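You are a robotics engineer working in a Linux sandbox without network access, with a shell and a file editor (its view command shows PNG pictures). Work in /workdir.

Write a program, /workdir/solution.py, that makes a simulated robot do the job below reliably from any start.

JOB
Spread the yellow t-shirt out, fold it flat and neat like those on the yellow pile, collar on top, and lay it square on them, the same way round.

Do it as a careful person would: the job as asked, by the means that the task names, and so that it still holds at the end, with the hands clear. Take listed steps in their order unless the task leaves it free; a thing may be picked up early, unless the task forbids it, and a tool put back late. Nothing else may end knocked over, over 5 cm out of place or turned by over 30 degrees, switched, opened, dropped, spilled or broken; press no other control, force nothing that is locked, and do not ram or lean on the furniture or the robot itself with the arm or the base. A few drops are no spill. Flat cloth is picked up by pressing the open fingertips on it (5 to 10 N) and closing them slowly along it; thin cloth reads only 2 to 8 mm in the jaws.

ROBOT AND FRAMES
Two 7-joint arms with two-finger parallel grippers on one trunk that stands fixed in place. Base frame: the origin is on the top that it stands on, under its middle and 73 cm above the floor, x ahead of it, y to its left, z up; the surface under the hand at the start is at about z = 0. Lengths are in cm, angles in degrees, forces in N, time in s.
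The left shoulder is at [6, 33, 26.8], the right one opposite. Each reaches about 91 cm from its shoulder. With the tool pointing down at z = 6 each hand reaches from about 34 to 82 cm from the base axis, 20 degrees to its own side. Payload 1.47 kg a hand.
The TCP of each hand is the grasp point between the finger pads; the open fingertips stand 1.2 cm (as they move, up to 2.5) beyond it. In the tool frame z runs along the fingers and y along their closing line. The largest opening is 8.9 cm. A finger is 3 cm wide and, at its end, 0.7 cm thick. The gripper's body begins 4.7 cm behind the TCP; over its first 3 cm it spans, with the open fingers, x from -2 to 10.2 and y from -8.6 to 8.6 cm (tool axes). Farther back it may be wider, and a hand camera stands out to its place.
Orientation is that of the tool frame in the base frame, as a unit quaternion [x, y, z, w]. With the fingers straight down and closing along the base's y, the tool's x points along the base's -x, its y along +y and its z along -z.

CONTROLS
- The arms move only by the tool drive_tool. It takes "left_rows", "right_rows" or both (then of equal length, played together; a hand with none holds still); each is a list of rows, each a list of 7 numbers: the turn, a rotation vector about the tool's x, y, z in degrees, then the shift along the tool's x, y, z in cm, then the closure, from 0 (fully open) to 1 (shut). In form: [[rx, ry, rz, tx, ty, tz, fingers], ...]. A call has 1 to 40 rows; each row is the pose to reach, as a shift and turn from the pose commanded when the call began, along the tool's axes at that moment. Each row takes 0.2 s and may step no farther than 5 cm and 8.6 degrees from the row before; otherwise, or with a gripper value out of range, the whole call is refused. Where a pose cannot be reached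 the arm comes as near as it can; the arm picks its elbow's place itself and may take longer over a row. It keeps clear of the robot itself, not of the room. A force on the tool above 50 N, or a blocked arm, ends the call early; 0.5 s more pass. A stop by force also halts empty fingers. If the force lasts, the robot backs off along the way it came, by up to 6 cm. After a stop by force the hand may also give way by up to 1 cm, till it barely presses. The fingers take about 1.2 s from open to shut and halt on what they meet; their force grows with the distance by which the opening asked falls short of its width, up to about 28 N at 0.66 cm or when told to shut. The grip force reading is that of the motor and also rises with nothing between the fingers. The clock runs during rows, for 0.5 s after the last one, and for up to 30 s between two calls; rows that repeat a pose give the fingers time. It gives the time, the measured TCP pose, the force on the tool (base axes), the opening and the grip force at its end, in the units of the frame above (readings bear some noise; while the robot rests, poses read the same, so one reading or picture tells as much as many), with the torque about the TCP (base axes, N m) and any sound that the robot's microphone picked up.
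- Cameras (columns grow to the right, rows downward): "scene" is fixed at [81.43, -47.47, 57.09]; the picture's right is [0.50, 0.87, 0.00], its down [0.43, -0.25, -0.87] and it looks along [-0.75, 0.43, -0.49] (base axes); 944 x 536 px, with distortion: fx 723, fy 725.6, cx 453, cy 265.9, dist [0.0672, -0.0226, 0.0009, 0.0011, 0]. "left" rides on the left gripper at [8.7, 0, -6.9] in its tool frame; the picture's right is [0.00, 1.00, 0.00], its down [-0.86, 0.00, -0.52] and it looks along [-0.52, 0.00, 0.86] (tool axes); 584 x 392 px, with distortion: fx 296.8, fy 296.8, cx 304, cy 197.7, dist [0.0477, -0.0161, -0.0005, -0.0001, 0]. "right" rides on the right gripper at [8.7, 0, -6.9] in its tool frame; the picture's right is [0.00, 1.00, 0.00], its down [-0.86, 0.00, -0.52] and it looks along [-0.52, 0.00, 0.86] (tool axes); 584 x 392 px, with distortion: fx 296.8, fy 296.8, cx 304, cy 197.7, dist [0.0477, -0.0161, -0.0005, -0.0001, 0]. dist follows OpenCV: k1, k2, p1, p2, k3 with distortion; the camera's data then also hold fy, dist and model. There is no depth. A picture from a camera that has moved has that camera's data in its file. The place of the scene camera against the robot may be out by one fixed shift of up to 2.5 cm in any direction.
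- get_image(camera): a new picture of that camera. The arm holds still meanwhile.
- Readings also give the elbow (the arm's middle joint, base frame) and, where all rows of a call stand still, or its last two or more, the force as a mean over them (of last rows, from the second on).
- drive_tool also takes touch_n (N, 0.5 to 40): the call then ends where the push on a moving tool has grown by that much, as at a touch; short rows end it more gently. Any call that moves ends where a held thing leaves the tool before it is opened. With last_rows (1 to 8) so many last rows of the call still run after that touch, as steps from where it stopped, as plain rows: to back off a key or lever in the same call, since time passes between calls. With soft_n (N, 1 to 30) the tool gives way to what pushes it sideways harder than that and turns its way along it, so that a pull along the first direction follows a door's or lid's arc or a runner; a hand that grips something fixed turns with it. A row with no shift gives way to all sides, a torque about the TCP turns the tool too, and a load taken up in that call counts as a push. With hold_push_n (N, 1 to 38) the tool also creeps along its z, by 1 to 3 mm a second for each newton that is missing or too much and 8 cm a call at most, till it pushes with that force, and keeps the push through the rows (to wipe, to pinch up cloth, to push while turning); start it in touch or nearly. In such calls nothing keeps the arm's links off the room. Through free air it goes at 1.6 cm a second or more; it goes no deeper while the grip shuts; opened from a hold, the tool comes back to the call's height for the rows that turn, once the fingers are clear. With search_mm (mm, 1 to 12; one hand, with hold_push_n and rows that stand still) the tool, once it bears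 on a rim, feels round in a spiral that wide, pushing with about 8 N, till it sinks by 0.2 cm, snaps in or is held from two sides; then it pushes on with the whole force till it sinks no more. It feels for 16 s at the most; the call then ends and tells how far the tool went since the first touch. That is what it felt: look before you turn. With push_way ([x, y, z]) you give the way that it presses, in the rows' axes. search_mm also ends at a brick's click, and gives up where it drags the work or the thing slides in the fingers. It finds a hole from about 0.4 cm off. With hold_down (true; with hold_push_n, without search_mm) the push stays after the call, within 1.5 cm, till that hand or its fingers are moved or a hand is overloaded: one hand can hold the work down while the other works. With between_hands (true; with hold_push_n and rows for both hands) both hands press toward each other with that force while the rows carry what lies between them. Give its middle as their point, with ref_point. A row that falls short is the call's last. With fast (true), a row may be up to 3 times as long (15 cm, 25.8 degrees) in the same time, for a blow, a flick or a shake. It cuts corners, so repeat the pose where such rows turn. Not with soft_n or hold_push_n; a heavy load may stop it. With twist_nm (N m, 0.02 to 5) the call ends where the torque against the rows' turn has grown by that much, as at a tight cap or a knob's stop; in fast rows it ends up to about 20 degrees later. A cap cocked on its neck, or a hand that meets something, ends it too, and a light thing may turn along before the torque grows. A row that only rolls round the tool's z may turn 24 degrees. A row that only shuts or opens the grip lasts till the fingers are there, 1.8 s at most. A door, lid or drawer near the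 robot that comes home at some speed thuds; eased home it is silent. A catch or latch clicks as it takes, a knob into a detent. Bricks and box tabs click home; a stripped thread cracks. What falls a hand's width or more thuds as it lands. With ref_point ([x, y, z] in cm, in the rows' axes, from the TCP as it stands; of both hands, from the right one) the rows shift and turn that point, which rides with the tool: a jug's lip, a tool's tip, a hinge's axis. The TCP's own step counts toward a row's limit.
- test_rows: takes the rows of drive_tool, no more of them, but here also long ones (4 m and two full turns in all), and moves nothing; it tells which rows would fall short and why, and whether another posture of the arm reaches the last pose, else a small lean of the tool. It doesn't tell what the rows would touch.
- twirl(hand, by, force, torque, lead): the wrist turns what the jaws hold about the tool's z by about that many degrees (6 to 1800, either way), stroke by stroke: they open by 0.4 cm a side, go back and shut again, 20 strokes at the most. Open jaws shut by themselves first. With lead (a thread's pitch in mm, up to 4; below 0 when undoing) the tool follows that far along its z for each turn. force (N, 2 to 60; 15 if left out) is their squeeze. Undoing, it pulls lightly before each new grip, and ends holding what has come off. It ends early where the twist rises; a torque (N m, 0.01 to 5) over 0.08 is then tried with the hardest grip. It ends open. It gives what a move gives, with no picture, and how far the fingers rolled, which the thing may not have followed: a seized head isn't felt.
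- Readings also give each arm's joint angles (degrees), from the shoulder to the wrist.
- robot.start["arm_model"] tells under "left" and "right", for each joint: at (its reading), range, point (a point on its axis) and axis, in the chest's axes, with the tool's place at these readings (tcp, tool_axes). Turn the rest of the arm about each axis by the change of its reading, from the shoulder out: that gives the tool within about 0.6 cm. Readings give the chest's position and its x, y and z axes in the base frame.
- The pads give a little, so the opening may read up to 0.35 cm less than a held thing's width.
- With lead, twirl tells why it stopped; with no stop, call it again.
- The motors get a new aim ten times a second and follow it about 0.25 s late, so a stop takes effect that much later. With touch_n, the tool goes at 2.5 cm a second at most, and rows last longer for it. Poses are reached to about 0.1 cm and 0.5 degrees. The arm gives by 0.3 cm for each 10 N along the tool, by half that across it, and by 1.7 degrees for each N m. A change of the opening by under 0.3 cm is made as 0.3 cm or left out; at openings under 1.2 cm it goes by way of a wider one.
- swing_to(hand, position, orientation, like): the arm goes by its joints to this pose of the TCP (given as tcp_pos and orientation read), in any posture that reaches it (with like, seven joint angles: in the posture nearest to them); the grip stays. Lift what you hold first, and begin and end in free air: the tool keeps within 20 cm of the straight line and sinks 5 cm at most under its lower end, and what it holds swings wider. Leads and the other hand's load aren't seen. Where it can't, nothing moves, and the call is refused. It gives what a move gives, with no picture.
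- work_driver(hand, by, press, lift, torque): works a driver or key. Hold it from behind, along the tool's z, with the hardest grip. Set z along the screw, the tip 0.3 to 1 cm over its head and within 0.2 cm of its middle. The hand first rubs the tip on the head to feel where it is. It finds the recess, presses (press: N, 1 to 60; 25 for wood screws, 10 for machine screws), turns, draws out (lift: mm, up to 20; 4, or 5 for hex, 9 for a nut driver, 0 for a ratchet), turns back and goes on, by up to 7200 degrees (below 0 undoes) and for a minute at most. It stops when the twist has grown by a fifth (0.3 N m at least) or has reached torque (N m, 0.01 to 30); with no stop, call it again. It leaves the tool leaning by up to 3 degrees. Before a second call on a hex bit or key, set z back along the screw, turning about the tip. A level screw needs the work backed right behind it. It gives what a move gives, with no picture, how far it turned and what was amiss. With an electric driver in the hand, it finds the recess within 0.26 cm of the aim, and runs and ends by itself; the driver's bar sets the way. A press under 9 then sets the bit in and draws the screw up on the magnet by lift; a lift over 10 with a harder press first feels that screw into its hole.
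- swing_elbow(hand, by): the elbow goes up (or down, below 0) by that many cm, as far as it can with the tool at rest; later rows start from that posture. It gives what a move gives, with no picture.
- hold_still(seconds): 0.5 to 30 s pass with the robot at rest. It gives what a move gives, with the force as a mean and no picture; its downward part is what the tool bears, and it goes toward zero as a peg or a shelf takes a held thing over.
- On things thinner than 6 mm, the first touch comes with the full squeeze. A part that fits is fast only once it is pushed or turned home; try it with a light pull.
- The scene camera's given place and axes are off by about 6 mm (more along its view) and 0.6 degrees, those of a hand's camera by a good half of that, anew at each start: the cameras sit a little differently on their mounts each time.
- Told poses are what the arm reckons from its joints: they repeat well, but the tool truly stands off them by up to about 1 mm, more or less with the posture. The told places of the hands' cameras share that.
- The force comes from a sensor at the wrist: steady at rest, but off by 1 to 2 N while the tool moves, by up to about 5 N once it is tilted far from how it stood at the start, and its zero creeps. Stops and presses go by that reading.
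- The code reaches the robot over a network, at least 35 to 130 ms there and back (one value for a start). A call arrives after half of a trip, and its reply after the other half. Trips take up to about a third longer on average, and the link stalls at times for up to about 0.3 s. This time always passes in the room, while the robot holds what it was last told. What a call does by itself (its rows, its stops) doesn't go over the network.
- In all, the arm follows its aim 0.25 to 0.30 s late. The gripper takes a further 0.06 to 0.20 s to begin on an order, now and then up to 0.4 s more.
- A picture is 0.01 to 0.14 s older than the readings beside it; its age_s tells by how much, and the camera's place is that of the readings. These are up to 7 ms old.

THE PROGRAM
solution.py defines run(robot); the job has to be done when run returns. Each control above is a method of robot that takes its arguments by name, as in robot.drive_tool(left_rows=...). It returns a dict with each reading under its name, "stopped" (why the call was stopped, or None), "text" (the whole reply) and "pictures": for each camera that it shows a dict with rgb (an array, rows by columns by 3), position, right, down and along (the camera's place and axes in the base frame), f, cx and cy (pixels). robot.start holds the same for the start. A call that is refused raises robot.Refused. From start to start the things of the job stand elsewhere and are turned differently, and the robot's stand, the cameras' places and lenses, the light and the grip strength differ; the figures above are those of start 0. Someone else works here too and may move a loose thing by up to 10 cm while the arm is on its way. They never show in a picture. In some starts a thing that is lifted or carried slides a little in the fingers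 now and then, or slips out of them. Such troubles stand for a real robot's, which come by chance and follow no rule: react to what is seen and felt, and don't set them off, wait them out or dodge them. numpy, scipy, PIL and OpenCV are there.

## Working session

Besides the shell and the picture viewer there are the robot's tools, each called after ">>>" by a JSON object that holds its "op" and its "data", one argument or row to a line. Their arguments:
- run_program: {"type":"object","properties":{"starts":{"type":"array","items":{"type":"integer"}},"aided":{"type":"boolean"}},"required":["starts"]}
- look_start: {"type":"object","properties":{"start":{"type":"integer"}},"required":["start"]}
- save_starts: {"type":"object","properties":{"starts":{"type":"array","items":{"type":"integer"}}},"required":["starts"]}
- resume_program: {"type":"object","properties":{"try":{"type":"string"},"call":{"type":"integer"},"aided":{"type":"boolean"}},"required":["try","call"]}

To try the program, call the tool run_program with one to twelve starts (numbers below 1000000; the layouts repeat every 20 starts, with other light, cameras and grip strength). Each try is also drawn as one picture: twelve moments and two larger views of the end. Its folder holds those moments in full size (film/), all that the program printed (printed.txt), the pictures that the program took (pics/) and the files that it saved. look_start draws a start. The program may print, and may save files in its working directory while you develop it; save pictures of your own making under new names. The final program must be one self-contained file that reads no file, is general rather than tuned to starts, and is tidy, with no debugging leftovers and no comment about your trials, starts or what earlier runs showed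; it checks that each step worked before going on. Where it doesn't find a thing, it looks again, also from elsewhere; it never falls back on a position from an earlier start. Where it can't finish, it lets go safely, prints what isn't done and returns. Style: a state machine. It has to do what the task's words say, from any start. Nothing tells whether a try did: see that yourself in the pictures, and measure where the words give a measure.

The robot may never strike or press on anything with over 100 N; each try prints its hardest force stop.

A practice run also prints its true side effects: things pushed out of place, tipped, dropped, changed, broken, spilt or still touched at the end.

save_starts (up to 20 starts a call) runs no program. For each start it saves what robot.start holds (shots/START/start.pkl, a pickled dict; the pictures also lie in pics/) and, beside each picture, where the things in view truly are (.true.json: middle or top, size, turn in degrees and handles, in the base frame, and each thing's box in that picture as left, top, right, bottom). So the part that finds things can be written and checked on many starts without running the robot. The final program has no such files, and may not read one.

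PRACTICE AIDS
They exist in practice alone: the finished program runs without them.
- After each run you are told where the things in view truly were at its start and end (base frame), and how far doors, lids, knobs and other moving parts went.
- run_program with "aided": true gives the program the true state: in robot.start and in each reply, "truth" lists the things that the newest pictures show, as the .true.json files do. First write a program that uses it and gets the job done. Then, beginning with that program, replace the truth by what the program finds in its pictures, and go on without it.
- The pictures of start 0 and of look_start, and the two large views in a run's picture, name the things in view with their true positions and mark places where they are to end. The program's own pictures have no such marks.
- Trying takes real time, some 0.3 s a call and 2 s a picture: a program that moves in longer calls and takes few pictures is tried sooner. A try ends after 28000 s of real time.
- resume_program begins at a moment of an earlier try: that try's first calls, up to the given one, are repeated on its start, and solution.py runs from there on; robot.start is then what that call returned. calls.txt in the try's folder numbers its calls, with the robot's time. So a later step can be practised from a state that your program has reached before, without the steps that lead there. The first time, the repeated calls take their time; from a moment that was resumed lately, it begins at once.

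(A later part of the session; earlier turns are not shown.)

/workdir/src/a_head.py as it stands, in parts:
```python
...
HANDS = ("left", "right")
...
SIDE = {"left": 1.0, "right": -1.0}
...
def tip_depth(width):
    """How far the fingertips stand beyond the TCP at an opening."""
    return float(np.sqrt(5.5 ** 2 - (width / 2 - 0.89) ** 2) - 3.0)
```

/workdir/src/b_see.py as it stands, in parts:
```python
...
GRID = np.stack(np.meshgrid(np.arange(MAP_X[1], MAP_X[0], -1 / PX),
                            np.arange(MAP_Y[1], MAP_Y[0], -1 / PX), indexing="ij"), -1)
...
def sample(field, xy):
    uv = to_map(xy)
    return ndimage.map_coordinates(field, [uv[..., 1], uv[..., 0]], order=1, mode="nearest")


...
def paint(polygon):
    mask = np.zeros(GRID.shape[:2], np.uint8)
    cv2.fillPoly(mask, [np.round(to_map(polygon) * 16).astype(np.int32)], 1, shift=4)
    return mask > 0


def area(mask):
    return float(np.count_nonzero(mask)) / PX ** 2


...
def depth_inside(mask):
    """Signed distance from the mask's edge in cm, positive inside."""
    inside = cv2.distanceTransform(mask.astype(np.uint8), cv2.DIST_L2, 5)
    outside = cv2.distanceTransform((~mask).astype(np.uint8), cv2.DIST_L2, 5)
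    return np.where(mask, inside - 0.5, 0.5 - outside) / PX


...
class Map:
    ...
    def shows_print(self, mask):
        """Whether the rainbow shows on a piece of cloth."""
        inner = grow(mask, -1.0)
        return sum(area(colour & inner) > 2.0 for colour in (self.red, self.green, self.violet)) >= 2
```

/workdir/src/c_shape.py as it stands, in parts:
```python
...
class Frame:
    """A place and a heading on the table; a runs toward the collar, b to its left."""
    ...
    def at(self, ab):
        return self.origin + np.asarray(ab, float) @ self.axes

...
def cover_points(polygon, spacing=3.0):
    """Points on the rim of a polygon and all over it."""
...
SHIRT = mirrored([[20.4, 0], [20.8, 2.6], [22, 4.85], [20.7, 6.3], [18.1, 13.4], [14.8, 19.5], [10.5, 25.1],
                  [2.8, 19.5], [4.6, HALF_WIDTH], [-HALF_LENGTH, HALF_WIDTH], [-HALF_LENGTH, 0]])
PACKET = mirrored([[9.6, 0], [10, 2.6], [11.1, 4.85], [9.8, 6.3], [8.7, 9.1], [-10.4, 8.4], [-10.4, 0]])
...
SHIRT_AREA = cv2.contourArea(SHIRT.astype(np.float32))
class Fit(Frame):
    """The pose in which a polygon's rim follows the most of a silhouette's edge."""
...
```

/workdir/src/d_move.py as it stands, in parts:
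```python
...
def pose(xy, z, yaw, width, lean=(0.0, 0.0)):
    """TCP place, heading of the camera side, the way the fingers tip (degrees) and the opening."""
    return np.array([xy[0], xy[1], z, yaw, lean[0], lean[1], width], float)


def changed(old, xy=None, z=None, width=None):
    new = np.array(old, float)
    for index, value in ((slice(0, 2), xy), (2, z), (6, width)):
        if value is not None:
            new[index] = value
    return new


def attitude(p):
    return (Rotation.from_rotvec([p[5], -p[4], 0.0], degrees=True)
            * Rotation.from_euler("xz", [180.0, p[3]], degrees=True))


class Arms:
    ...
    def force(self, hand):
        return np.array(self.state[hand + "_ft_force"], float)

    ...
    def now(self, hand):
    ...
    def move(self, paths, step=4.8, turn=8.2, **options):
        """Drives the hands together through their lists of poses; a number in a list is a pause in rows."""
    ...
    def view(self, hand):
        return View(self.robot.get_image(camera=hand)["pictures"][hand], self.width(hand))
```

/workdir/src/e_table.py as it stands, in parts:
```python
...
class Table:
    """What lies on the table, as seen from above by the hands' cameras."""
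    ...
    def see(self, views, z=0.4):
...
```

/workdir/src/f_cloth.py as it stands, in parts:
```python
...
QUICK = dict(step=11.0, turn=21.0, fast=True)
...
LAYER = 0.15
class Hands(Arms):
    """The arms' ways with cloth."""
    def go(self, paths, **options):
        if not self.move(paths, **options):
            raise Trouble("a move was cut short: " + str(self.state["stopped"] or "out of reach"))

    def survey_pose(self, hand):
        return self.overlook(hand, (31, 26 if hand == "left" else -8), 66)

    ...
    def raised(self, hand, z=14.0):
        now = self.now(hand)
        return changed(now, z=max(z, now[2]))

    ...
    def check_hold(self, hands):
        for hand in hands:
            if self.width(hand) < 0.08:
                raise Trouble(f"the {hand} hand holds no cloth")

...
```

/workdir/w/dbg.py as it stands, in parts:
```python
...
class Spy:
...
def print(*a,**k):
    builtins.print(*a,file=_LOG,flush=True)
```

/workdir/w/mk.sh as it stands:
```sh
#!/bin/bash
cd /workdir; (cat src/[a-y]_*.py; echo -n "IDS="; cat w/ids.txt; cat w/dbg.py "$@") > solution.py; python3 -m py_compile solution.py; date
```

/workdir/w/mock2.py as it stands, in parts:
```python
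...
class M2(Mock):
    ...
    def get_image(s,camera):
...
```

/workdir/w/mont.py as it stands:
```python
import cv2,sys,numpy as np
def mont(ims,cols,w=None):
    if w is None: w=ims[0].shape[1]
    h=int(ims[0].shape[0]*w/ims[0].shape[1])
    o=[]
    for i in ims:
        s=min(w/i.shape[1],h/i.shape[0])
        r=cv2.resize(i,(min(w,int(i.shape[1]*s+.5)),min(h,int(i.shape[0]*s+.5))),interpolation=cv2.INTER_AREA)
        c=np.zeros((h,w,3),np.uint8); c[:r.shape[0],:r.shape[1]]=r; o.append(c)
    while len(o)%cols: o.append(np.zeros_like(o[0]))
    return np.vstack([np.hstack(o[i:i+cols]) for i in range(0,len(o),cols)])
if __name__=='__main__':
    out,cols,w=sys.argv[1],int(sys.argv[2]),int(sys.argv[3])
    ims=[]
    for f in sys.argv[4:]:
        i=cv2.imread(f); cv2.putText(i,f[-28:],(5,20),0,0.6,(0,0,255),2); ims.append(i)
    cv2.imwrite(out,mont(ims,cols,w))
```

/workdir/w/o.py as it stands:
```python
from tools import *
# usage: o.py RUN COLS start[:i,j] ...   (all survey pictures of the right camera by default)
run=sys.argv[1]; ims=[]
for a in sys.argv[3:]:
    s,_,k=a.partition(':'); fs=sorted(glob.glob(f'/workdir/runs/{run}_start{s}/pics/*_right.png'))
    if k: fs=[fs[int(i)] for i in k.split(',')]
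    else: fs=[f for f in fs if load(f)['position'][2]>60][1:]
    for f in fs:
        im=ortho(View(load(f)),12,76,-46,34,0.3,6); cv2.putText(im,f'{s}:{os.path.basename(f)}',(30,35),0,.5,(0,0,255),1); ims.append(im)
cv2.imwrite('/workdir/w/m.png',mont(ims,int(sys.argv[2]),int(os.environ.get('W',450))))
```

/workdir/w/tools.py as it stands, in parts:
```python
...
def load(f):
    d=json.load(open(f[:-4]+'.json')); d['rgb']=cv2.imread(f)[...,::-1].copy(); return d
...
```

View /workdir/w/m.png

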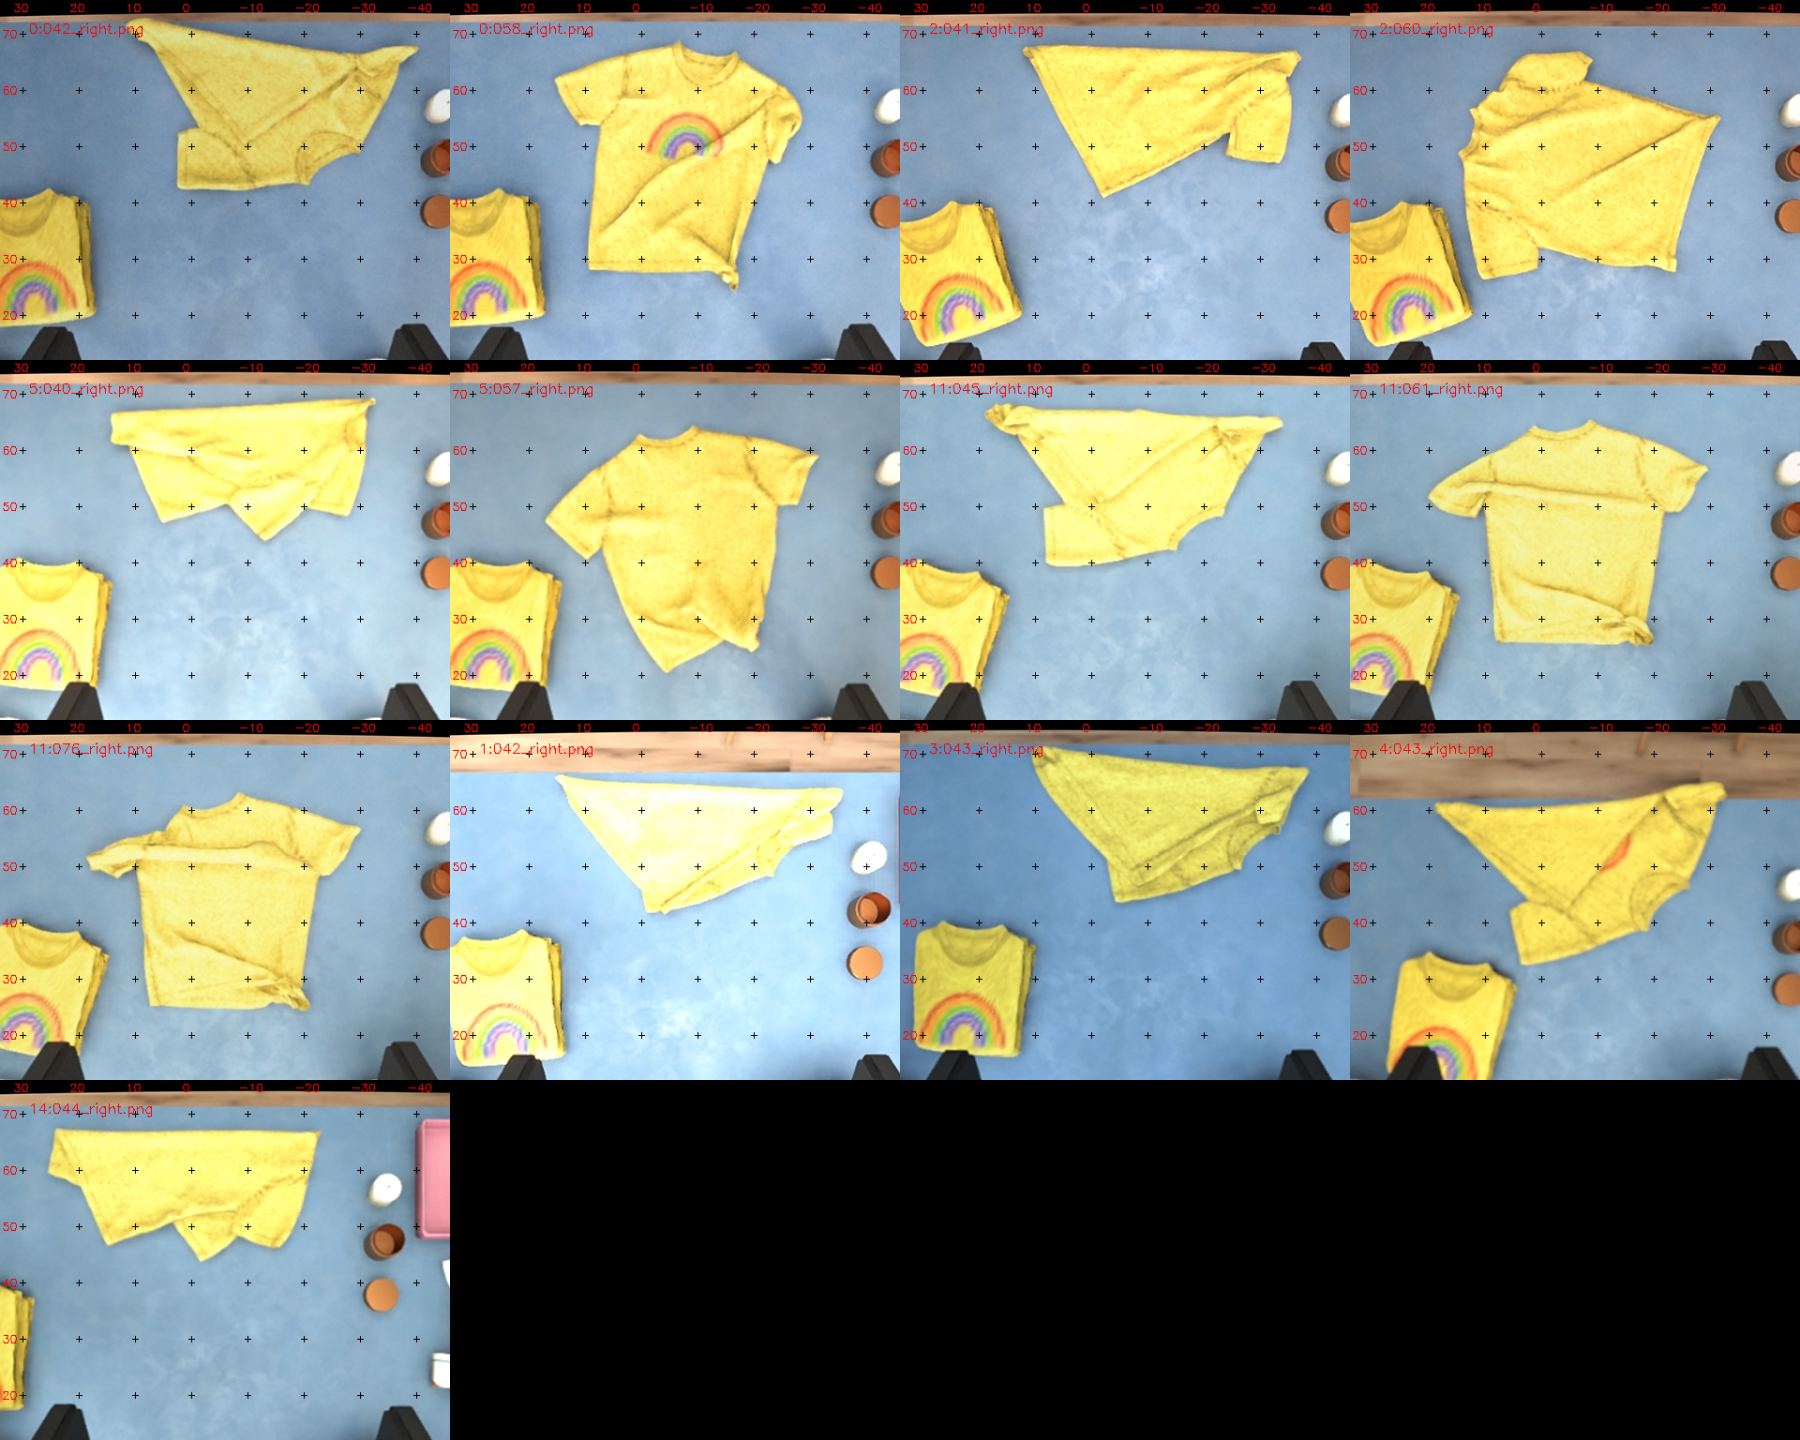

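```bash
cd /workdir; tail -5 runs/009_start2/calls.txt | cut -c1-200; for s in 0 5 11; do grep -n -B3 "^LOOK" runs/009_start$s/log.txt | grep drive | cut -c1-60; done; cat w/t4.py; cat w/mock.py | head -90
```

```text
41 116.0 s drive_tool
42 119.0 s drive_tool
43 119.0 s get_image
44 119.2 s get_image
45 128.8 s drive_tool
2-  #1 drive10 t=3.5 R=6 |l [27.15, 25.97, 55.57] F[-1.1, -0
37-  #30 drive7 t=78.0 R=739 |l [27.11, 26.04, 55.55] F[-0.8
54-  #42 drive7 t=107.2 R=911 |l [27.04, 25.75, 55.77] F[-0.
2-  #1 drive10 t=3.5 R=5 |l [27.19, 25.96, 55.63] F[0.4, -1.
34-  #28 drive7 t=72.8 R=672 |l [26.88, 25.78, 55.49] F[0.6,
51-  #40 drive7 t=108.4 R=947 |l [27.17, 25.92, 55.81] F[0.2
2-  #1 drive10 t=2.7 R=4 |l [27.03, 26.05, 55.56] F[-0.1, 0.
38-  #31 drive7 t=85.1 R=871 |l [27.34, 26.04, 55.72] F[0.1,
55-  #43 drive7 t=118.2 R=1054 |l [27.12, 26.1, 55.5] F[-0.2
71-  #55 drive7 t=150.3 R=1215 |l [27.26, 25.93, 55.68] F[0.
from tools import *
import time
ims=[]
for s in (0,2,3,5,6,7,11,12):
    d=f'/workdir/runs/006_start{s}/pics/'
    V=[View(load(d+'005_right.png')),View(load(d+'004_left.png'))]
    T=Table([(6,33),(6,-33),(0,0)]); t=time.time(); T.see(V)
    tr=max((x for x in json.load(open(f'/workdir/shots/{s}/pics/000_scene.true.json'))['things'] if x['name'].startswith('folded')),key=lambda x:x['centre'][2])
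    print(s,round(time.time()-t,1),T.pile.origin-tr['centre'][:2],round(T.pile.angle-tr['yaw']-90,1),round(T.pile.share,2),T.far_edge,area(T.shirt),T.map.shows_print(T.shirt))
    im=V[0].onto(V[0].rgb,.4)[...,::-1].copy(); edge(im,T.shirt,(255,0,0)); edge(im,T.things,(0,0,255)); edge(im,T.top,(0,0,0)); edge(im,T.pile.inside,(0,160,0)); ims.append(im)
cv2.imwrite('m.png',mont(ims,4,450))
import sys,json,pickle,numpy as np,cv2
sys.path.insert(0,'/workdir/w')
from L import Kin,Cam,Rot
class Refused(Exception): pass
class Mock:
    Refused=Refused
    def __init__(s,sid,aided=True,polys=None):
        s.start=pickle.load(open(f'/workdir/shots/{sid}/start.pkl','rb'))
        s.things=json.load(open(f'/workdir/shots/{sid}/pics/000_scene.true.json'))['things']
        if aided: s.start['truth']=s.things
        s.aided=aided
        s.S={k:v for k,v in s.start.items() if k not in('pictures','arm_model')}
        s.kin={h:Kin(s.start,h) for h in('left','right')}
        s.q={h:np.radians(s.S[h+'_joint angles']) for h in s.kin}
        s.polys=polys; s.hook=None
    def out(s):
        o=dict(s.S); o['stopped']=None; o['text']=''; o['pictures']={}; return o
    def setp(s,h,p,r,fresh=False):
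        q,e=s.kin[h].ik(p,r,None if fresh else s.q[h],60 if fresh else 25); s.q[h]=q
        if e>.6: print('   !!unreachable',h,np.round(p,1),round(e,1),np.degrees(q).round())
        s.S[h+'_tcp_pos']=np.round(p,2).tolist(); s.S[h+'_orientation']=r.as_quat().tolist(); s.S[h+'_joint angles']=np.degrees(q).round(1).tolist()
    def body(s,h):
        t,R,P,A=s.kin[h].fk(s.q[h]); L=lambda a,b,r,n=5:[(a+(b-a)*u,r) for u in np.linspace(0,1,n)]
        return L(P[0]*[1,1,0],P[1],6)+L(P[1],P[3],5.5)+L(P[3],P[4],5)+L(P[6],t-R[:,2]*9,4.8)+L(t-R[:,2]*7-R[:,1]*4,t-R[:,2]*7+R[:,1]*4,3,3)+[(t+R[:,0]*8.7-R[:,2]*7.5,2.2),(t,2)]
    def check(s):
        a,b=s.body('left'),s.body('right')
        g=min(np.linalg.norm(p-q)-r-w for p,r in a for q,w in b)
        if g<2: print('   !!arms close',round(g,1),s.S['left_tcp_pos'],s.S['right_tcp_pos'])
        for B in (a,b):
            g=min(np.linalg.norm(p-q)-r-w for p,r in B[:5] for q,w in B[15:])
            if g<1: print('   !!self close',round(g,1),B[-1][0].round(1))
    def swing_to(s,hand,position,orientation,like=None):
        s.setp(hand,np.array(position),Rot.from_quat(orientation),True); s.S['clock']+=3; s.check(); return s.out()
    def hold_still(s,seconds): s.S['clock']+=seconds; return s.out()
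    def drive_tool(s,left_rows=None,right_rows=None,fast=False,touch_n=None,**kw):
        R={h:r for h,r in(('left',left_rows),('right',right_rows)) if r}
        assert len({len(r) for r in R.values()})==1
        base={h:(np.array(s.S[h+'_tcp_pos']),Rot.from_quat(s.S[h+'_orientation'])) for h in R}
        prev={h:np.zeros(7) for h in R}; n=len(next(iter(R.values()))); assert n<=40
        for i in range(n):
            for h in R:
                r=np.array(R[h][i]); k=3 if fast else 1; assert 0<=r[6]<=1
                if np.linalg.norm(r[3:6]-prev[h][3:6])>5*k or np.degrees((Rot.from_rotvec(prev[h][:3],degrees=True).inv()*Rot.from_rotvec(r[:3],degrees=True)).magnitude())>8.6*k: raise Refused(f'step {h} {i} {r} {prev[h]}')
                prev[h]=r; s.setp(h,base[h][0]+base[h][1].apply(r[3:6]),base[h][1]*Rot.from_rotvec(r[:3],degrees=True))
                s.S[h+'_grip_width']=max(.35,round(8.87*(1-r[6]),2))
            s.S['clock']=round(s.S['clock']+.2,1); s.check()
            if touch_n and len(R)==2 and s.taut():
                o=s.out(); o['stopped']='touch'; return o
        s.S['clock']=round(s.S['clock']+.5,1)
        return s.out()
    def get_image(s,camera):
        d=dict(s.start['pictures'][camera])
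        if camera!='scene':
            r=Rot.from_quat(s.S[camera+'_orientation'])
            d.update(position=np.array(s.S[camera+'_tcp_pos'])+r.apply([8.7,0,-6.9]),right=r.apply([0,1,0]),down=r.apply([-.857,0,-.516]),along=r.apply([-.516,0,.857]))
            c=Cam(d); im=np.zeros_like(d['rgb']); im[:]=(170,120,80)
            def fill(P,z,col):
                P=np.array(P,float); Q=np.vstack([np.linspace(a,b,20) for a,b in zip(P,np.roll(P,-1,0))])
                cv2.fillPoly(im,[np.clip(c.px(np.c_[Q,np.full(len(Q),z)]),-5000,5000).astype(np.int32)],col)
            T={t['name']:t for t in s.things[::-1]}; cx,cy,_=T['gift candle']['centre']
            fill([(cx-66,cy-36),(cx+16,cy-36),(cx+16,cy+84),(cx-66,cy+84)],0,(110,150,200))
            for n in('gift candle','gift candle tin','candle tin lid'):
                fill([np.array(T[n]['centre'][:2])+3*np.array([np.cos(a),np.sin(a)]) for a in np.arange(0,6.2,.5)],1,(200,110,60))
            p=T['folded yellow t-shirt']; a=np.radians(p['yaw']+90); u=np.array([np.cos(a),np.sin(a)]); w=np.array([-u[1],u[0]])
            fill([np.array(p['centre'][:2])+i*11*u+j*9*w for i,j in((1,1),(1,-1),(-1,-1),(-1,1))],4,(225,195,70))
            for P in (s.hook(s) if s.hook else [np.array(T['yellow t-shirt']['corners'])[:,:2]]): fill(P,.4,(225,195,70))
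            d['rgb']=im
        o=s.out(); o['pictures']={camera:d}; return o
if __name__=='__main__':
    G={}; exec(compile(open('/workdir/solution.py').read(),'solution.py','exec'),G)
    for sid in map(int,sys.argv[1:]): G['run'](Mock(sid))
```

```bash
cd /workdir/w && cat > t6.py <<'EOF'
from tools import *
pts=cover_points(SHIRT)
for s in range(20):
    T={}
    for f in ('scene','left','right'):
        for t in sorted(json.load(open(f'/workdir/shots/{s}/pics/000_{f}.true.json'))['things'],key=lambda t:-t['centre'][2]): T.setdefault(t['name'],t)
    p=T['folded yellow t-shirt']; P=Frame(p['centre'][:2],p['yaw']+90); c=np.array(T['gift candle']['centre'][:2]); far=c[0]+16
    pile=-depth_inside(paint(P.at(PACKET)))
    obs=np.min([np.linalg.norm(GRID-(c-[k,0]),axis=-1)-3 for k in (0,9,18)]+[np.linalg.norm(GRID-f,axis=-1)-7.5 for f in((6,33),(6,-33))]+[GRID[...,0]-10],axis=0)
    room=np.minimum(np.minimum(pile,obs),far-GRID[...,0]); pl=GRID[::4,::4].reshape(-1,2); pl=pl[(pl[:,0]>25)&(pl[:,0]<55)&(abs(pl[:,1])<25)]
    out=[]
    for a in (0,60,75,90,105,120,150,180,210,240,255,270,285,300):
        v=sample(room,pl[:,None]+pts@Frame((0,0),a).axes).min(1); out.append(f'{v.max():4.1f}'+(f'{pl[v.argmax()].astype(int)}'.ljust(9) if a in(90,270) else ''))
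    print(f'{s:2d}',*out,'|',P.origin,round(P.angle),far,c[1])
EOF
echo "    0   60   75   90  105 120 150 180 210 240 255 270 285 300"; python3 t6.py
```

```text
    0   60   75   90  105 120 150 180 210 240 255 270 285 300
 0  8.0  4.8  5.6  5.9[ 41 -10]  6.3  4.9  4.4  6.1  5.9  4.6  5.5  5.9[ 41 -12]  5.2  5.0 | [30.4 26.4] 8 72.0 -44.0
 1  4.3  0.8  2.2  2.9[ 39 -10]  2.8  1.9  1.4  2.2  2.7  1.0  1.6  2.9[ 39 -11]  3.0  1.7 | [27.1 23.4] 7 67.0 -39.0
 2  6.5  3.1  4.7  5.9[ 41 -12]  6.0  4.2  4.6  5.0  5.4  4.6  5.1  5.0[ 41 -14]  5.1  5.0 | [28.5 24.1] 21 72.0 -44.0
 3  5.2  1.7  2.8  3.4[ 43 -15]  3.5  2.0  2.0  4.0  3.8  2.6  2.2  3.4[ 40 -16]  3.6  2.6 | [28.8 19.9] -4 72.0 -44.0
 4  2.0 -1.2 -0.2  0.9[ 36 -17]  0.3 -0.3 -0.4  0.2  0.9  0.0 -0.3 -0.1[ 37 -17]  0.0  0.0 | [22.7 15.5] -11 62.0 -44.0
 5  7.7  3.5  4.6  5.9[ 41 -13]  5.7  3.6  3.8  5.8  5.6  3.6  4.6  5.9[ 41 -13]  5.0  4.5 | [29.  24.8] -4 72.0 -44.0
 6  7.0  3.0  4.1  5.0[ 41 -14]  4.9  3.0  3.4  5.6  5.2  3.5  3.8  5.1[ 41 -14]  5.0  4.0 | [29.6 24. ] -11 72.0 -44.0
 7  8.2  5.0  5.6  5.9[ 41 -10]  6.5  4.9  4.9  6.3  5.9  4.6  5.5  5.9[ 41 -11]  5.6  5.0 | [28.3 26.4] 7 72.0 -44.0
 8  3.1 -0.4  0.3  2.0[ 44 -17]  1.5  0.9  0.4  3.1  1.9  1.7  0.6  1.6[ 39 -18]  1.7  1.0 | [29.9 16.4] -15 72.0 -44.0
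 9  5.5  1.9  2.8  4.0[ 40 -15]  3.4  2.0  1.8  4.5  3.5  2.0  2.7  3.8[ 42 -15]  3.6  2.6 | [31.1 20.5] -5 72.0 -44.0
10  4.4  1.3  2.8  4.0[ 42 -10]  3.4  2.0  2.0  3.3  3.4  2.0  2.3  2.9[ 44 -11]  4.2  2.6 | [29.5 23.6] 16 72.0 -39.0
11  7.7  3.8  4.9  5.9[ 41 -13]  5.7  3.9  4.2  6.0  5.9  4.3  4.6  5.9[ 41 -13]  5.0  5.0 | [28.4 25.9] -12 72.0 -44.0
12  7.6  4.1  5.3  5.9[ 41 -11]  6.2  4.6  4.2  5.7  5.9  4.6  5.5  5.9[ 41 -13]  5.2  4.6 | [30.5 25.4] 13 72.0 -44.0
13  4.6  1.4  2.8  3.9[ 43 -15]  3.0  2.0  1.5  3.6  3.0  1.5  2.1  3.0[ 42 -16]  3.6  2.0 | [32.8 19.3] 11 72.0 -44.0
14  8.8  5.0  5.8  5.9[41  0]    6.5  5.0  4.9  6.8  5.9  4.7  6.4  5.9[41  0]    6.5  5.0 | [29.4 37.8] 0 72.0 -34.0
15  6.7  3.2  4.0  5.0[41 -4]    4.8  3.1  2.9  5.5  4.9  2.9  3.7  5.1[41 -4]    5.0  3.6 | [30.2 33.3] -4 72.0 -34.0
16  4.8  1.8  3.4  5.0[ 41 -14]  4.2  2.9  3.1  3.8  4.1  2.6  3.3  3.4[ 40 -16]  5.0  3.6 | [28.2 20.3] 18 72.0 -44.0
17  4.9  1.4  1.9  3.0[ 43 -11]  3.0  1.9  1.5  4.1  3.3  2.0  1.7  3.1[ 40 -11]  3.3  2.3 | [29.9 24.7] -12 72.0 -39.0
18  6.0  2.6  3.6  5.0[ 41 -14]  4.4  3.0  2.9  4.5  4.3  2.6  3.7  4.4[ 42 -14]  4.8  3.0 | [31.3 21.9] 7 72.0 -44.0
19  5.2  1.9  3.4  4.4[ 42 -14]  4.1  2.7  2.7  3.9  4.3  2.6  2.8  3.9[ 43 -15]  4.2  3.1 | [28.5 20.3] 10 72.0 -44.0
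```

```bash
cd /workdir && python3 - <<'EOF'
import pickle
for s in (0,2,5,11):
    d=pickle.load(open(f'shots/{s}/start.pkl','rb')); print(s,[d['arm_model'][h]['point'][0] for h in ('left','right')],[d['arm_model'][h]['axis'][0] for h in ('left','right')],d['chest position'])
EOF
cat > w/e7.py <<'EOF'
def tip_pose(xy,z,yaw,width,lean=(0,0)):
    p=pose(xy,z,yaw,width,lean); p[:3]-=attitude(p).apply([0,0,tip_depth(width)]); return p
class Job:
    def __init__(self,robot):
        self.hands=Hands(robot); self.table=Table([*self.hands.shoulder.values(),(0,0)])
    def look(self):
        H,T=self.hands,self.table
        H.go({h:[H.raised(h),H.survey_pose(h)] for h in HANDS},**QUICK)
        T.see([H.view(h) for h in HANDS])
        self.fit=F=Fit(T.shirt,SHIRT)
        print('LOOK',F.origin.round(1),round(F.angle),'share',round(F.share,2),'area',round(area(T.shirt)/SHIRT_AREA,2),'print',T.map.shows_print(T.shirt))
    def stroke(self,paths,yaws,push,width=0.0):
        H=self.hands
        H.go({h:[H.raised(h),tip_pose(p[0],8,yaws[h],width)] for h,p in paths.items()},**QUICK)
        H.go({h:[tip_pose(p[0],1.2,yaws[h],width),tip_pose(p[0],.25,yaws[h],width)] for h,p in paths.items()})
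        H.move({h:[3,tip_pose(p[1],.25,yaws[h],width),2] for h,p in paths.items()},step=1.0,hold_push_n=push)
        H.robot.get_image(camera='scene')
        H.go({h:changed(H.now(h),z=9) for h in paths})
    def grab(self,spots,w,layers=1):
        H=self.hands
        down={h:tip_pose(xy,LAYER*layers-.2,yaw,w) for h,(xy,yaw,keep) in spots.items()}
        H.go({h:[H.raised(h),changed(p,z=11)] for h,p in down.items()},**QUICK)
        rest={h:H.force(h)[2] for h in down}
        H.go({h:[changed(p,z=p[2]+1.5),p,1] for h,p in down.items()})
        for _ in range(3):
            e={h:H.force(h)[2]-rest[h]-7.5 for h in down}
            if max(map(abs,e.values()))<4: break
            H.go({h:[changed(H.now(h),z=H.now(h)[2]+np.clip(x/33,-.35,.8)),1] for h,x in e.items()})
        for h in down: H.robot.get_image(camera=h)
        at={h:H.now(h) for h in down}; k={h:np.array(spots[h][2]) for h in down}
        P=lambda h,u:changed(at[h],xy=at[h][:2]+k[h]*(w-max(u,.4))/2,z=down[h][2]+(at[h][2]-down[h][2])-.0,width=u)
        H.go({h:[P(h,u) for u in (*np.arange(w-.6,1.3,-.6),0.0)]+[2] for h in down})
        for h in down: H.robot.get_image(camera=h)
        H.check_hold(down)
    def turn_over(self,F,grips,line,inward,lean,w,layers=1,loss=.7,end_z=1.2):
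        """grips: hand->(place,yaw); line: a point on the fold line; inward: unit vector"""
        H=self.hands
        self.grab({h:(xy,yaw,inward) for h,(xy,yaw) in grips.items()},w,layers)
        paths={}
        for h,(xy,yaw) in grips.items():
            p0=xy+inward*w/2; r=(line-p0)@inward; d=2*r-loss
            paths[h]=[tip_pose(p0+inward*d*(1-np.cos(np.pi*u))/2,(.75*r+.5)*np.sin(np.pi*u)+end_z*u,yaw,0,-inward*lean*max(0,2*u-1)) for u in np.linspace(0,1,11)[1:]]
        H.go({h:p[:5] for h,p in paths.items()},step=2.5); H.robot.get_image(camera='scene')
        H.go({h:p[5:] for h,p in paths.items()},step=2.5); H.robot.get_image(camera='scene')
        for h in grips: H.robot.get_image(camera=h)
        H.go({h:changed(p[-1],width=2.5) for h,p in paths.items()})
        H.go({h:[changed(p[-1],xy=p[-1][:2]+inward*2.5,z=p[-1][2]+1.5,width=2.5),changed(p[-1],xy=p[-1][:2]+inward*4,z=p[-1][2]+8,width=2.5)] for h,p in paths.items()},step=2)
def run(robot):
    robot.start.setdefault('arm_model',{h:dict(point=[[6,33*SIDE[h],0]],axis=[[0,0,JS[h]]]) for h in HANDS})
    robot=Spy(robot); J=Job(robot); H=J.hands; T=J.table
    try:
        J.look(); F=J.fit
        if F.angle>45:
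            for s,lean in ((1,30),(-1,0)):
                inward=-s*F.axes[1]
                J.turn_over(F,{'left':(F.at([8.5,21.3] if s>0 else [6.5,-20.3]),F.angle),'right':(F.at([-20,s*14.5]),F.angle-180)},F.at([0,s*8.8]),inward,lean,3.5)
                J.look()
        else:
            A=np.array
            J.stroke({'left':A([[58.,1],[63,1]]),'right':A([[29.,3],[24,3]])},{'left':0,'right':90},4); J.look()
            J.stroke({'right':A([[59.,-17],[64,-17]]),'left':A([[31.,-12],[25,-14]])},{'left':-90,'right':0},4); J.look()
    except Trouble as e: print('TROUBLE',e)
JS={'left':-1,'right':-1}
EOF
```

```text
0 [[6.0, 33.0, 0.0], [6.0, -33.0, 0.0]] [[0.0, 0.0, -1.0], [0.0, 0.0, 1.0]] [-0.01, -0.01, 26.78]
2 [[6.0, 33.0, 0.0], [6.0, -33.0, 0.0]] [[0.0, 0.0, -1.0], [0.0, 0.0, 1.0]] [-0.01, 0.0, 26.78]
5 [[6.0, 33.0, 0.0], [6.0, -33.0, 0.0]] [[0.0, 0.0, -1.0], [0.0, 0.0, 1.0]] [-0.01, 0.01, 26.81]
11 [[6.0, 33.0, 0.0], [6.0, -33.0, 0.0]] [[0.0, 0.0, -1.0], [0.0, 0.0, 1.0]] [0.02, 0.01, 26.79]
```

```bash
cd /workdir && sed -i "s/JS={'left':-1,'right':-1}/JS={'left':-1,'right':1}/; s/{'left':0,'right':90},4/{'left':0,'right':0},4/; s/{'left':-90,'right':0},4/{'left':-20,'right':0},4/" w/e7.py && w/mk.sh w/e7.py && cd w && INIT="(45.7,-7,73,-1)" python3 mock2.py 2 | tail -20;  INIT="(43,-6,7,-1)" python3 mock2.py 11 | tail
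```

```text
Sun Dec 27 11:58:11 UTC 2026
   grip right [-20. -13.] 1
   !!unreachable left [49.7  3.8 20.9] 30.0 [ 31.  94.  -0.  -1.   8. 153.  98.]
   !!unreachable left [45.2  8.2 27.9] 39.1 [ 31.  95.  -1.  -1.   3. 168.  83.]
   !!unreachable left [40.7 12.6 34.8] 70.5 [ 16. 116. -17.  -1. -36. 176.  12.]
   !!unreachable left [36.1 17.1 41.7] 72.4 [ 13. 110. -14.  -1. -59. 176. -34.]
   !!unreachable left [31.6 21.5 48.7] 57.9 [ 26.  87.  -7.  -1. -69. 176. -37.]
   !!unreachable left [27.1 26.  55.6] 51.3 [ 40.  70.  -9.  -1. -83. 170. -46.]
LOOK [45.7 -7. ] 73 share 0.57 area 0.73 print False
   !!unreachable left [27.1 26.  55.6] 60.2 [ 42.  81.  -9.  -1. -92. 168. -52.]
   !!unreachable left [32.8 21.3 49.2] 75.0 [ 43. 108.  -9.  -1. -94. 167. -41.]
   !!unreachable left [38.5 16.7 42.9] 75.3 [ 47. 116.  -3.  -1. -87. 166. -20.]
   !!unreachable left [44.1 12.  36.5] 67.2 [ 50. 112.   4.  -1. -73. 163.   6.]
   !!unreachable left [49.8  7.3 30.1] 58.6 [ 49. 105.   9.  -1. -55. 158.  33.]
   !!unreachable left [55.5  2.7 23.7] 54.6 [ 44. 103.  11.  -1. -36. 151.  61.]
   !!unreachable left [61.2 -2.  17.4] 46.9 [ 38. 101.   8.  -1. -15. 137.  88.]
   !!unreachable left [66.9 -6.6 11. ] 0.8 [ 33.  75.   0.  18.  -0.  87. 106.]
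   grip left [ 7. 19.] 2
   grip right [-20.  13.] 1
LOOK [53.4 -9.6] 70 share 0.3 area 0.47 print False
clock 30.7
LOOK [42.9 -6. ] 7 share 0.98 area 1.01 print False
LOOK [42.9 -6. ] 7 share 0.98 area 1.01 print False
LOOK [42.9 -6. ] 7 share 0.98 area 1.01 print False
clock 19.7
```

```bash
cd /workdir && sed -i "s/changed(p,z=11)\] for h,p in down.items()},\*\*QUICK)/H.reach(h,p[:2],12,p[3],w)] for h,p in down.items()},**QUICK)/" w/e7.py && w/mk.sh w/e7.py
```

```text
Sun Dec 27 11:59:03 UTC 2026
```

>>> {"op": "resume_program", "data": {
  "try": "runs/009_start2",
  "call": 42,
  "aided": true
}}

```text
start 2: the program ran to its end; ended at 134 s after 9 calls; force stops 1, the hardest at 50 N; side effects: print tee is still touched; picture: runs/010_start2/film.png
truly, at the start (base frame, cm): yellow t-shirt middle [34.2, -12.3, 2.8], its own corners (two of the hem, then the upper outer ends) [[30.3, -15.7, 0.2], [31.8, -9.7, 0.2], [27.8, -8.0, 1.0], [36.2, -18.9, 0.1]], the middle of its top edge [39.9, -9.8, 1.5], 20% lying open; candle tin lid middle [38.0, -44.0, 0.7], turned -90.0 degrees; gift candle tin middle [47.0, -44.0, 2.3], turned -90.0 degrees; gift candle middle [56.0, -44.0, 1.8], turned -90.0 degrees; folded yellow t-shirt middle [28.5, 24.1, 3.1], turned -69.0 degrees; folded yellow t-shirt middle [28.7, 23.4, 1.0], turned -72.0 degrees
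truly, at the end (base frame, cm): yellow t-shirt middle [46.6, -5.6, 0.5], its own corners (two of the hem, then the upper outer ends) [[54.9, -30.6, 1.3], [29.4, -23.5, 0.2], [28.8, 9.6, 2.0], [62.2, -1.7, 0.1]], the middle of its top edge [52.7, 12.2, 0.6], 85% lying open; folded yellow t-shirt middle [28.7, 23.4, 1.0], turned -72.0 degrees; folded yellow t-shirt middle [28.5, 24.1, 3.1], turned -69.0 degrees; gift candle tin middle [47.0, -44.0, 2.3], turned -90.0 degrees; gift candle middle [56.0, -44.0, 1.8], turned -90.0 degrees
```

>>> {"op": "resume_program", "data": {
  "try": "runs/009_start11",
  "call": 43,
  "aided": true
}}

```text
start 11: the program ran to its end; ended at 148 s after 19 calls; force stops 0; side effects: none; picture: runs/011_start11/film.png
truly, at the start (base frame, cm): yellow t-shirt middle [35.0, -16.5, 2.8], its own corners (two of the hem, then the upper outer ends) [[31.3, -20.1, 0.2], [32.5, -14.1, 0.2], [28.4, -12.6, 1.0], [37.4, -23.0, 0.1]], the middle of its top edge [40.5, -13.7, 1.5], 20% lying open; gift candle tin middle [47.0, -44.0, 2.3], turned -90.0 degrees; candle tin lid middle [38.0, -44.0, 0.7], turned -90.0 degrees; gift candle middle [56.0, -44.0, 1.8], turned -90.0 degrees; leaf cloth middle [28.4, -61.2, 2.1], its own corners [[18.4, -60.0, 1.0], [27.3, -57.9, 0.1], [43.9, -54.9, 1.0], [28.4, -72.2, 0.2]], 28% lying open; pink gift tray middle [58.0, -62.5, 1.5], turned -90.0 degrees; folded yellow t-shirt middle [28.4, 25.9, 3.1], turned -102.0 degrees
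truly, at the end (base frame, cm): yellow t-shirt middle [44.2, -6.7, 0.5], its own corners (two of the hem, then the upper outer ends) [[25.6, -22.8, 0.2], [22.1, 5.7, 0.6], [52.4, 16.6, 1.2], [56.3, -26.3, 0.9]], the middle of its top edge [62.1, -7.2, 0.2], 84% lying open
```

```bash
cd /workdir; cut -c1-330 runs/010_start2/log.txt; cut -c1-250 runs/011_start11/log.txt; cd w; python3 o.py 011 3 11:0,1,2; ls ../runs/011_start11/pics/*.png ../runs/010_start2/pics/*.png
```

```text
  #1 drive2 t=120.8 R=914 |l [27.05, 26.06, 55.56] F[-0.1, 0.1, 0.2] w8.87 q3=1 q7=31 |r [26.99, -7.89, 55.59] F[0.3, -0.7, 0.5] w8.87 q3=28 q7=1
  #2 pic left own [[54.9, -30.6, 1.3], [29.4, -23.5, 0.2], [28.0, 10.8, 1.2], [62.2, -1.7, 0.1]] neck [52.7, 12.2, 0.7] open 0.85 top 2.5
  #3 pic right own [[54.9, -30.6, 1.3], [29.4, -23.5, 0.2], [28.0, 10.8, 1.2], [62.2, -1.7, 0.1]] neck [52.7, 12.2, 0.7] open 0.85 top 2.5
LOOK [45.8 -7. ] 73 share 0.57 area 0.91 print False
  #4 drive7 t=128.3 R=927 |l [28.01, 7.68, 12.02] F[-0.1, 0.0, 0.1] w3.57 q3=32 q7=111 |r [25.75, -21.7, 12.05] F[0.2, 0.0, 0.4] w3.54 q3=63 q7=84
  #5 drive4 t=130.7 R=933 |l [28.1, 7.35, 2.59] F[0.9, 1.0, 6.8] w3.6 q3=37 q7=124 |r [25.86, -21.76, 2.46] F[-0.8, -0.1, 1.8] w3.54 q3=37 q7=116
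  #6 drive2 t=132.3 R=942 |l [28.15, 7.36, 2.53] F[0.2, 0.0, 6.2] w3.57 q3=36 q7=124 |r [25.91, -21.75, 2.45] F[-0.8, -1.5, 6.4] w3.54 q3=37 q7=117
  #7 pic left own [[54.9, -30.6, 1.3], [29.4, -23.5, 0.2], [28.0, 10.8, 1.2], [62.2, -1.7, 0.1]] neck [52.7, 12.2, 0.7] open 0.85 top 2.5
  #8 pic right own [[54.9, -30.6, 1.3], [29.4, -23.5, 0.2], [28.0, 10.8, 1.2], [62.2, -1.7, 0.1]] neck [52.7, 12.2, 0.7] open 0.85 top 2.5
  #9 drive6 t=134.0 R=955 |l [29.23, 6.99, 2.69] F[0.1, 0.4, 2.4] w0.27 q3=36 q7=125 |r [26.83, -22.07, 2.52] F[0.3, 0.0, 0.3] w0.0 q3=37 q7=116 stops so far: 1, the hardest at 50 N stopped in row 5 (right hand): the force on the tool passed its limit at 50 N (the readings are from after the stop); the commanded pose is now the 
TROUBLE a move was cut short: stopped in row 5 (right hand): the force on the tool passed its limit at 50 N (the readings are from after the stop); the commanded pose is now the measured one
  #1 drive2 t=119.2 R=783 |l [27.17, 25.98, 55.59] F[0.1, 0.4, 0.2] w8.87 q3=4 q7=22 |r [27.14, -8.01, 55.66] F[-0.3, -1.8, 1.2] w8.87 q3=169 q7=71
  #2 pic left own [[25.9, -17.9, 2.6], [26.4, 6.4, 1.1], [52.4, 19.1, 0.3], [56.9, -29.0, 0.7]] neck [63.4, -4.0, 0.2] open 0.82 top 3.4
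  #3 pic right own [[25.9, -17.9, 2.6], [26.4, 6.4, 1.1], [52.4, 19.1, 0.3], [56.9, -29.0, 0.7]] neck [63.4, -4.0, 0.2] open 0.82 top 3.4
LOOK [43.3 -5.9] 7 share 0.59 area 0.86 print False
  #4 drive7 t=126.4 R=801 |l [57.93, 1.01, 10.47] F[0.1, 0.3, 0.3] w0.0 q3=10 q7=36 |r [28.96, 2.97, 10.34] F[-0.4, -0.5, 0.0] w0.0 q3=124 q7=52
  #5 drive3 t=127.6 R=805 |l [58.01, 0.88, 2.74] F[0.0, 0.3, 1.2] w0.0 q3=9 q7=37 |r [28.99, 2.95, 2.74] F[-0.4, -0.4, 0.8] w0.0 q3=137 q7=39
  #6 drive10 t=130.2 R=825 |l [62.92, 0.96, 2.69] F[-3.0, 0.2, 4.0] w0.0 q3=9 q7=34 |r [24.23, 3.08, 2.66] F[3.1, -0.4, 4.6] w0.0 q3=135 q7=46
  #7 pic scene own [[25.6, -18.5, 2.4], [22.3, 6.7, 0.9], [54.8, 18.5, 0.6], [56.5, -28.6, 0.8]] neck [66.8, -4.4, 0.3] open 0.91 top 2.9
  #8 drive2 t=131.3 R=836 |l [63.0, 1.12, 8.73] F[-0.3, 0.1, -0.2] w0.0 q3=9 q7=33 |r [24.05, 2.94, 8.84] F[-0.4, -0.2, 0.2] w0.0 q3=121 q7=62
  #9 drive7 t=133.5 R=840 |l [26.95, 25.97, 55.56] F[0.1, 0.5, -0.1] w8.87 q3=5 q7=21 |r [27.29, -7.84, 55.59] F[-0.4, -1.7, 1.0] w8.87 q3=164 q7=74
  #10 pic left own [[25.5, -18.6, 2.3], [23.0, 7.4, 0.8], [55.0, 19.0, 0.6], [56.8, -28.6, 0.8]] neck [66.3, -4.2, 0.2] open 0.92 top 2.7
  #11 pic right own [[25.5, -18.6, 2.3], [23.0, 7.4, 0.8], [55.0, 19.0, 0.6], [56.8, -28.6, 0.8]] neck [66.3, -4.2, 0.2] open 0.92 top 2.7
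LOOK [45.6 -5.2] 5 share 0.77 area 0.95 print False
  #12 drive7 t=138.3 R=852 |l [31.09, -12.13, 10.57] F[0.0, 0.1, 0.0] w0.0 q3=38 q7=54 |r [59.27, -17.07, 10.81] F[-0.4, -0.2, 0.1] w0.0 q3=72 q7=50
  #13 drive3 t=140.3 R=865 |l [31.01, -12.0, 2.77] F[0.4, 0.0, 1.9] w0.0 q3=32 q7=59 |r [59.12, -17.1, 2.65] F[-0.1, 0.4, 2.0] w0.0 q3=65 q7=52
  #14 drive12 t=143.3 R=893 |l [25.2, -14.01, 2.68] F[2.9, 0.6, 3.7] w0.0 q3=33 q7=66 |r [63.85, -16.95, 2.64] F[-4.5, 0.0, 4.3] w0.0 q3=62 q7=48
  #15 pic scene own [[26.0, -22.5, 0.2], [22.7, 6.7, 0.8], [53.8, 17.7, 0.9], [59.4, -28.2, 0.8]] neck [64.9, -5.2, 0.2] open 0.91 top 1.8
  #16 drive2 t=145.2 R=909 |l [25.09, -13.97, 8.74] F[0.0, 0.2, 0.1] w0.0 q3=38 q7=61 |r [63.91, -17.04, 8.85] F[-0.4, 0.0, 0.1] w0.0 q3=66 q7=46
  #17 drive7 t=147.2 R=913 |l [27.06, 26.1, 55.44] F[0.1, 0.8, 0.1] w8.83 q3=4 q7=21 |r [27.0, -7.9, 55.56] F[-0.3, -1.8, 0.9] w8.87 q3=165 q7=74
  #18 pic left own [[25.6, -22.8, 0.2], [22.1, 5.7, 0.6], [52.4, 16.6, 1.2], [56.3, -26.3, 0.9]] neck [62.1, -7.2, 0.2] open 0.84 top 4.4
  #19 pic right own [[25.6, -22.8, 0.2], [22.1, 5.7, 0.6], [52.4, 16.6, 1.2], [56.3, -26.3, 0.9]] neck [62.1, -7.2, 0.2] open 0.84 top 4.4
LOOK [43.1 -7.4] 5 share 0.48 area 0.88 print False
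../runs/010_start2/pics/061_left.png
../runs/010_start2/pics/062_right.png
../runs/010_start2/pics/067_left.png
../runs/010_start2/pics/068_right.png
../runs/011_start11/pics/062_left.png
../runs/011_start11/pics/063_right.png
../runs/011_start11/pics/068_scene.png
../runs/011_start11/pics/071_left.png
../runs/011_start11/pics/072_right.png
../runs/011_start11/pics/077_scene.png
../runs/011_start11/pics/080_left.png
../runs/011_start11/pics/081_right.png
```

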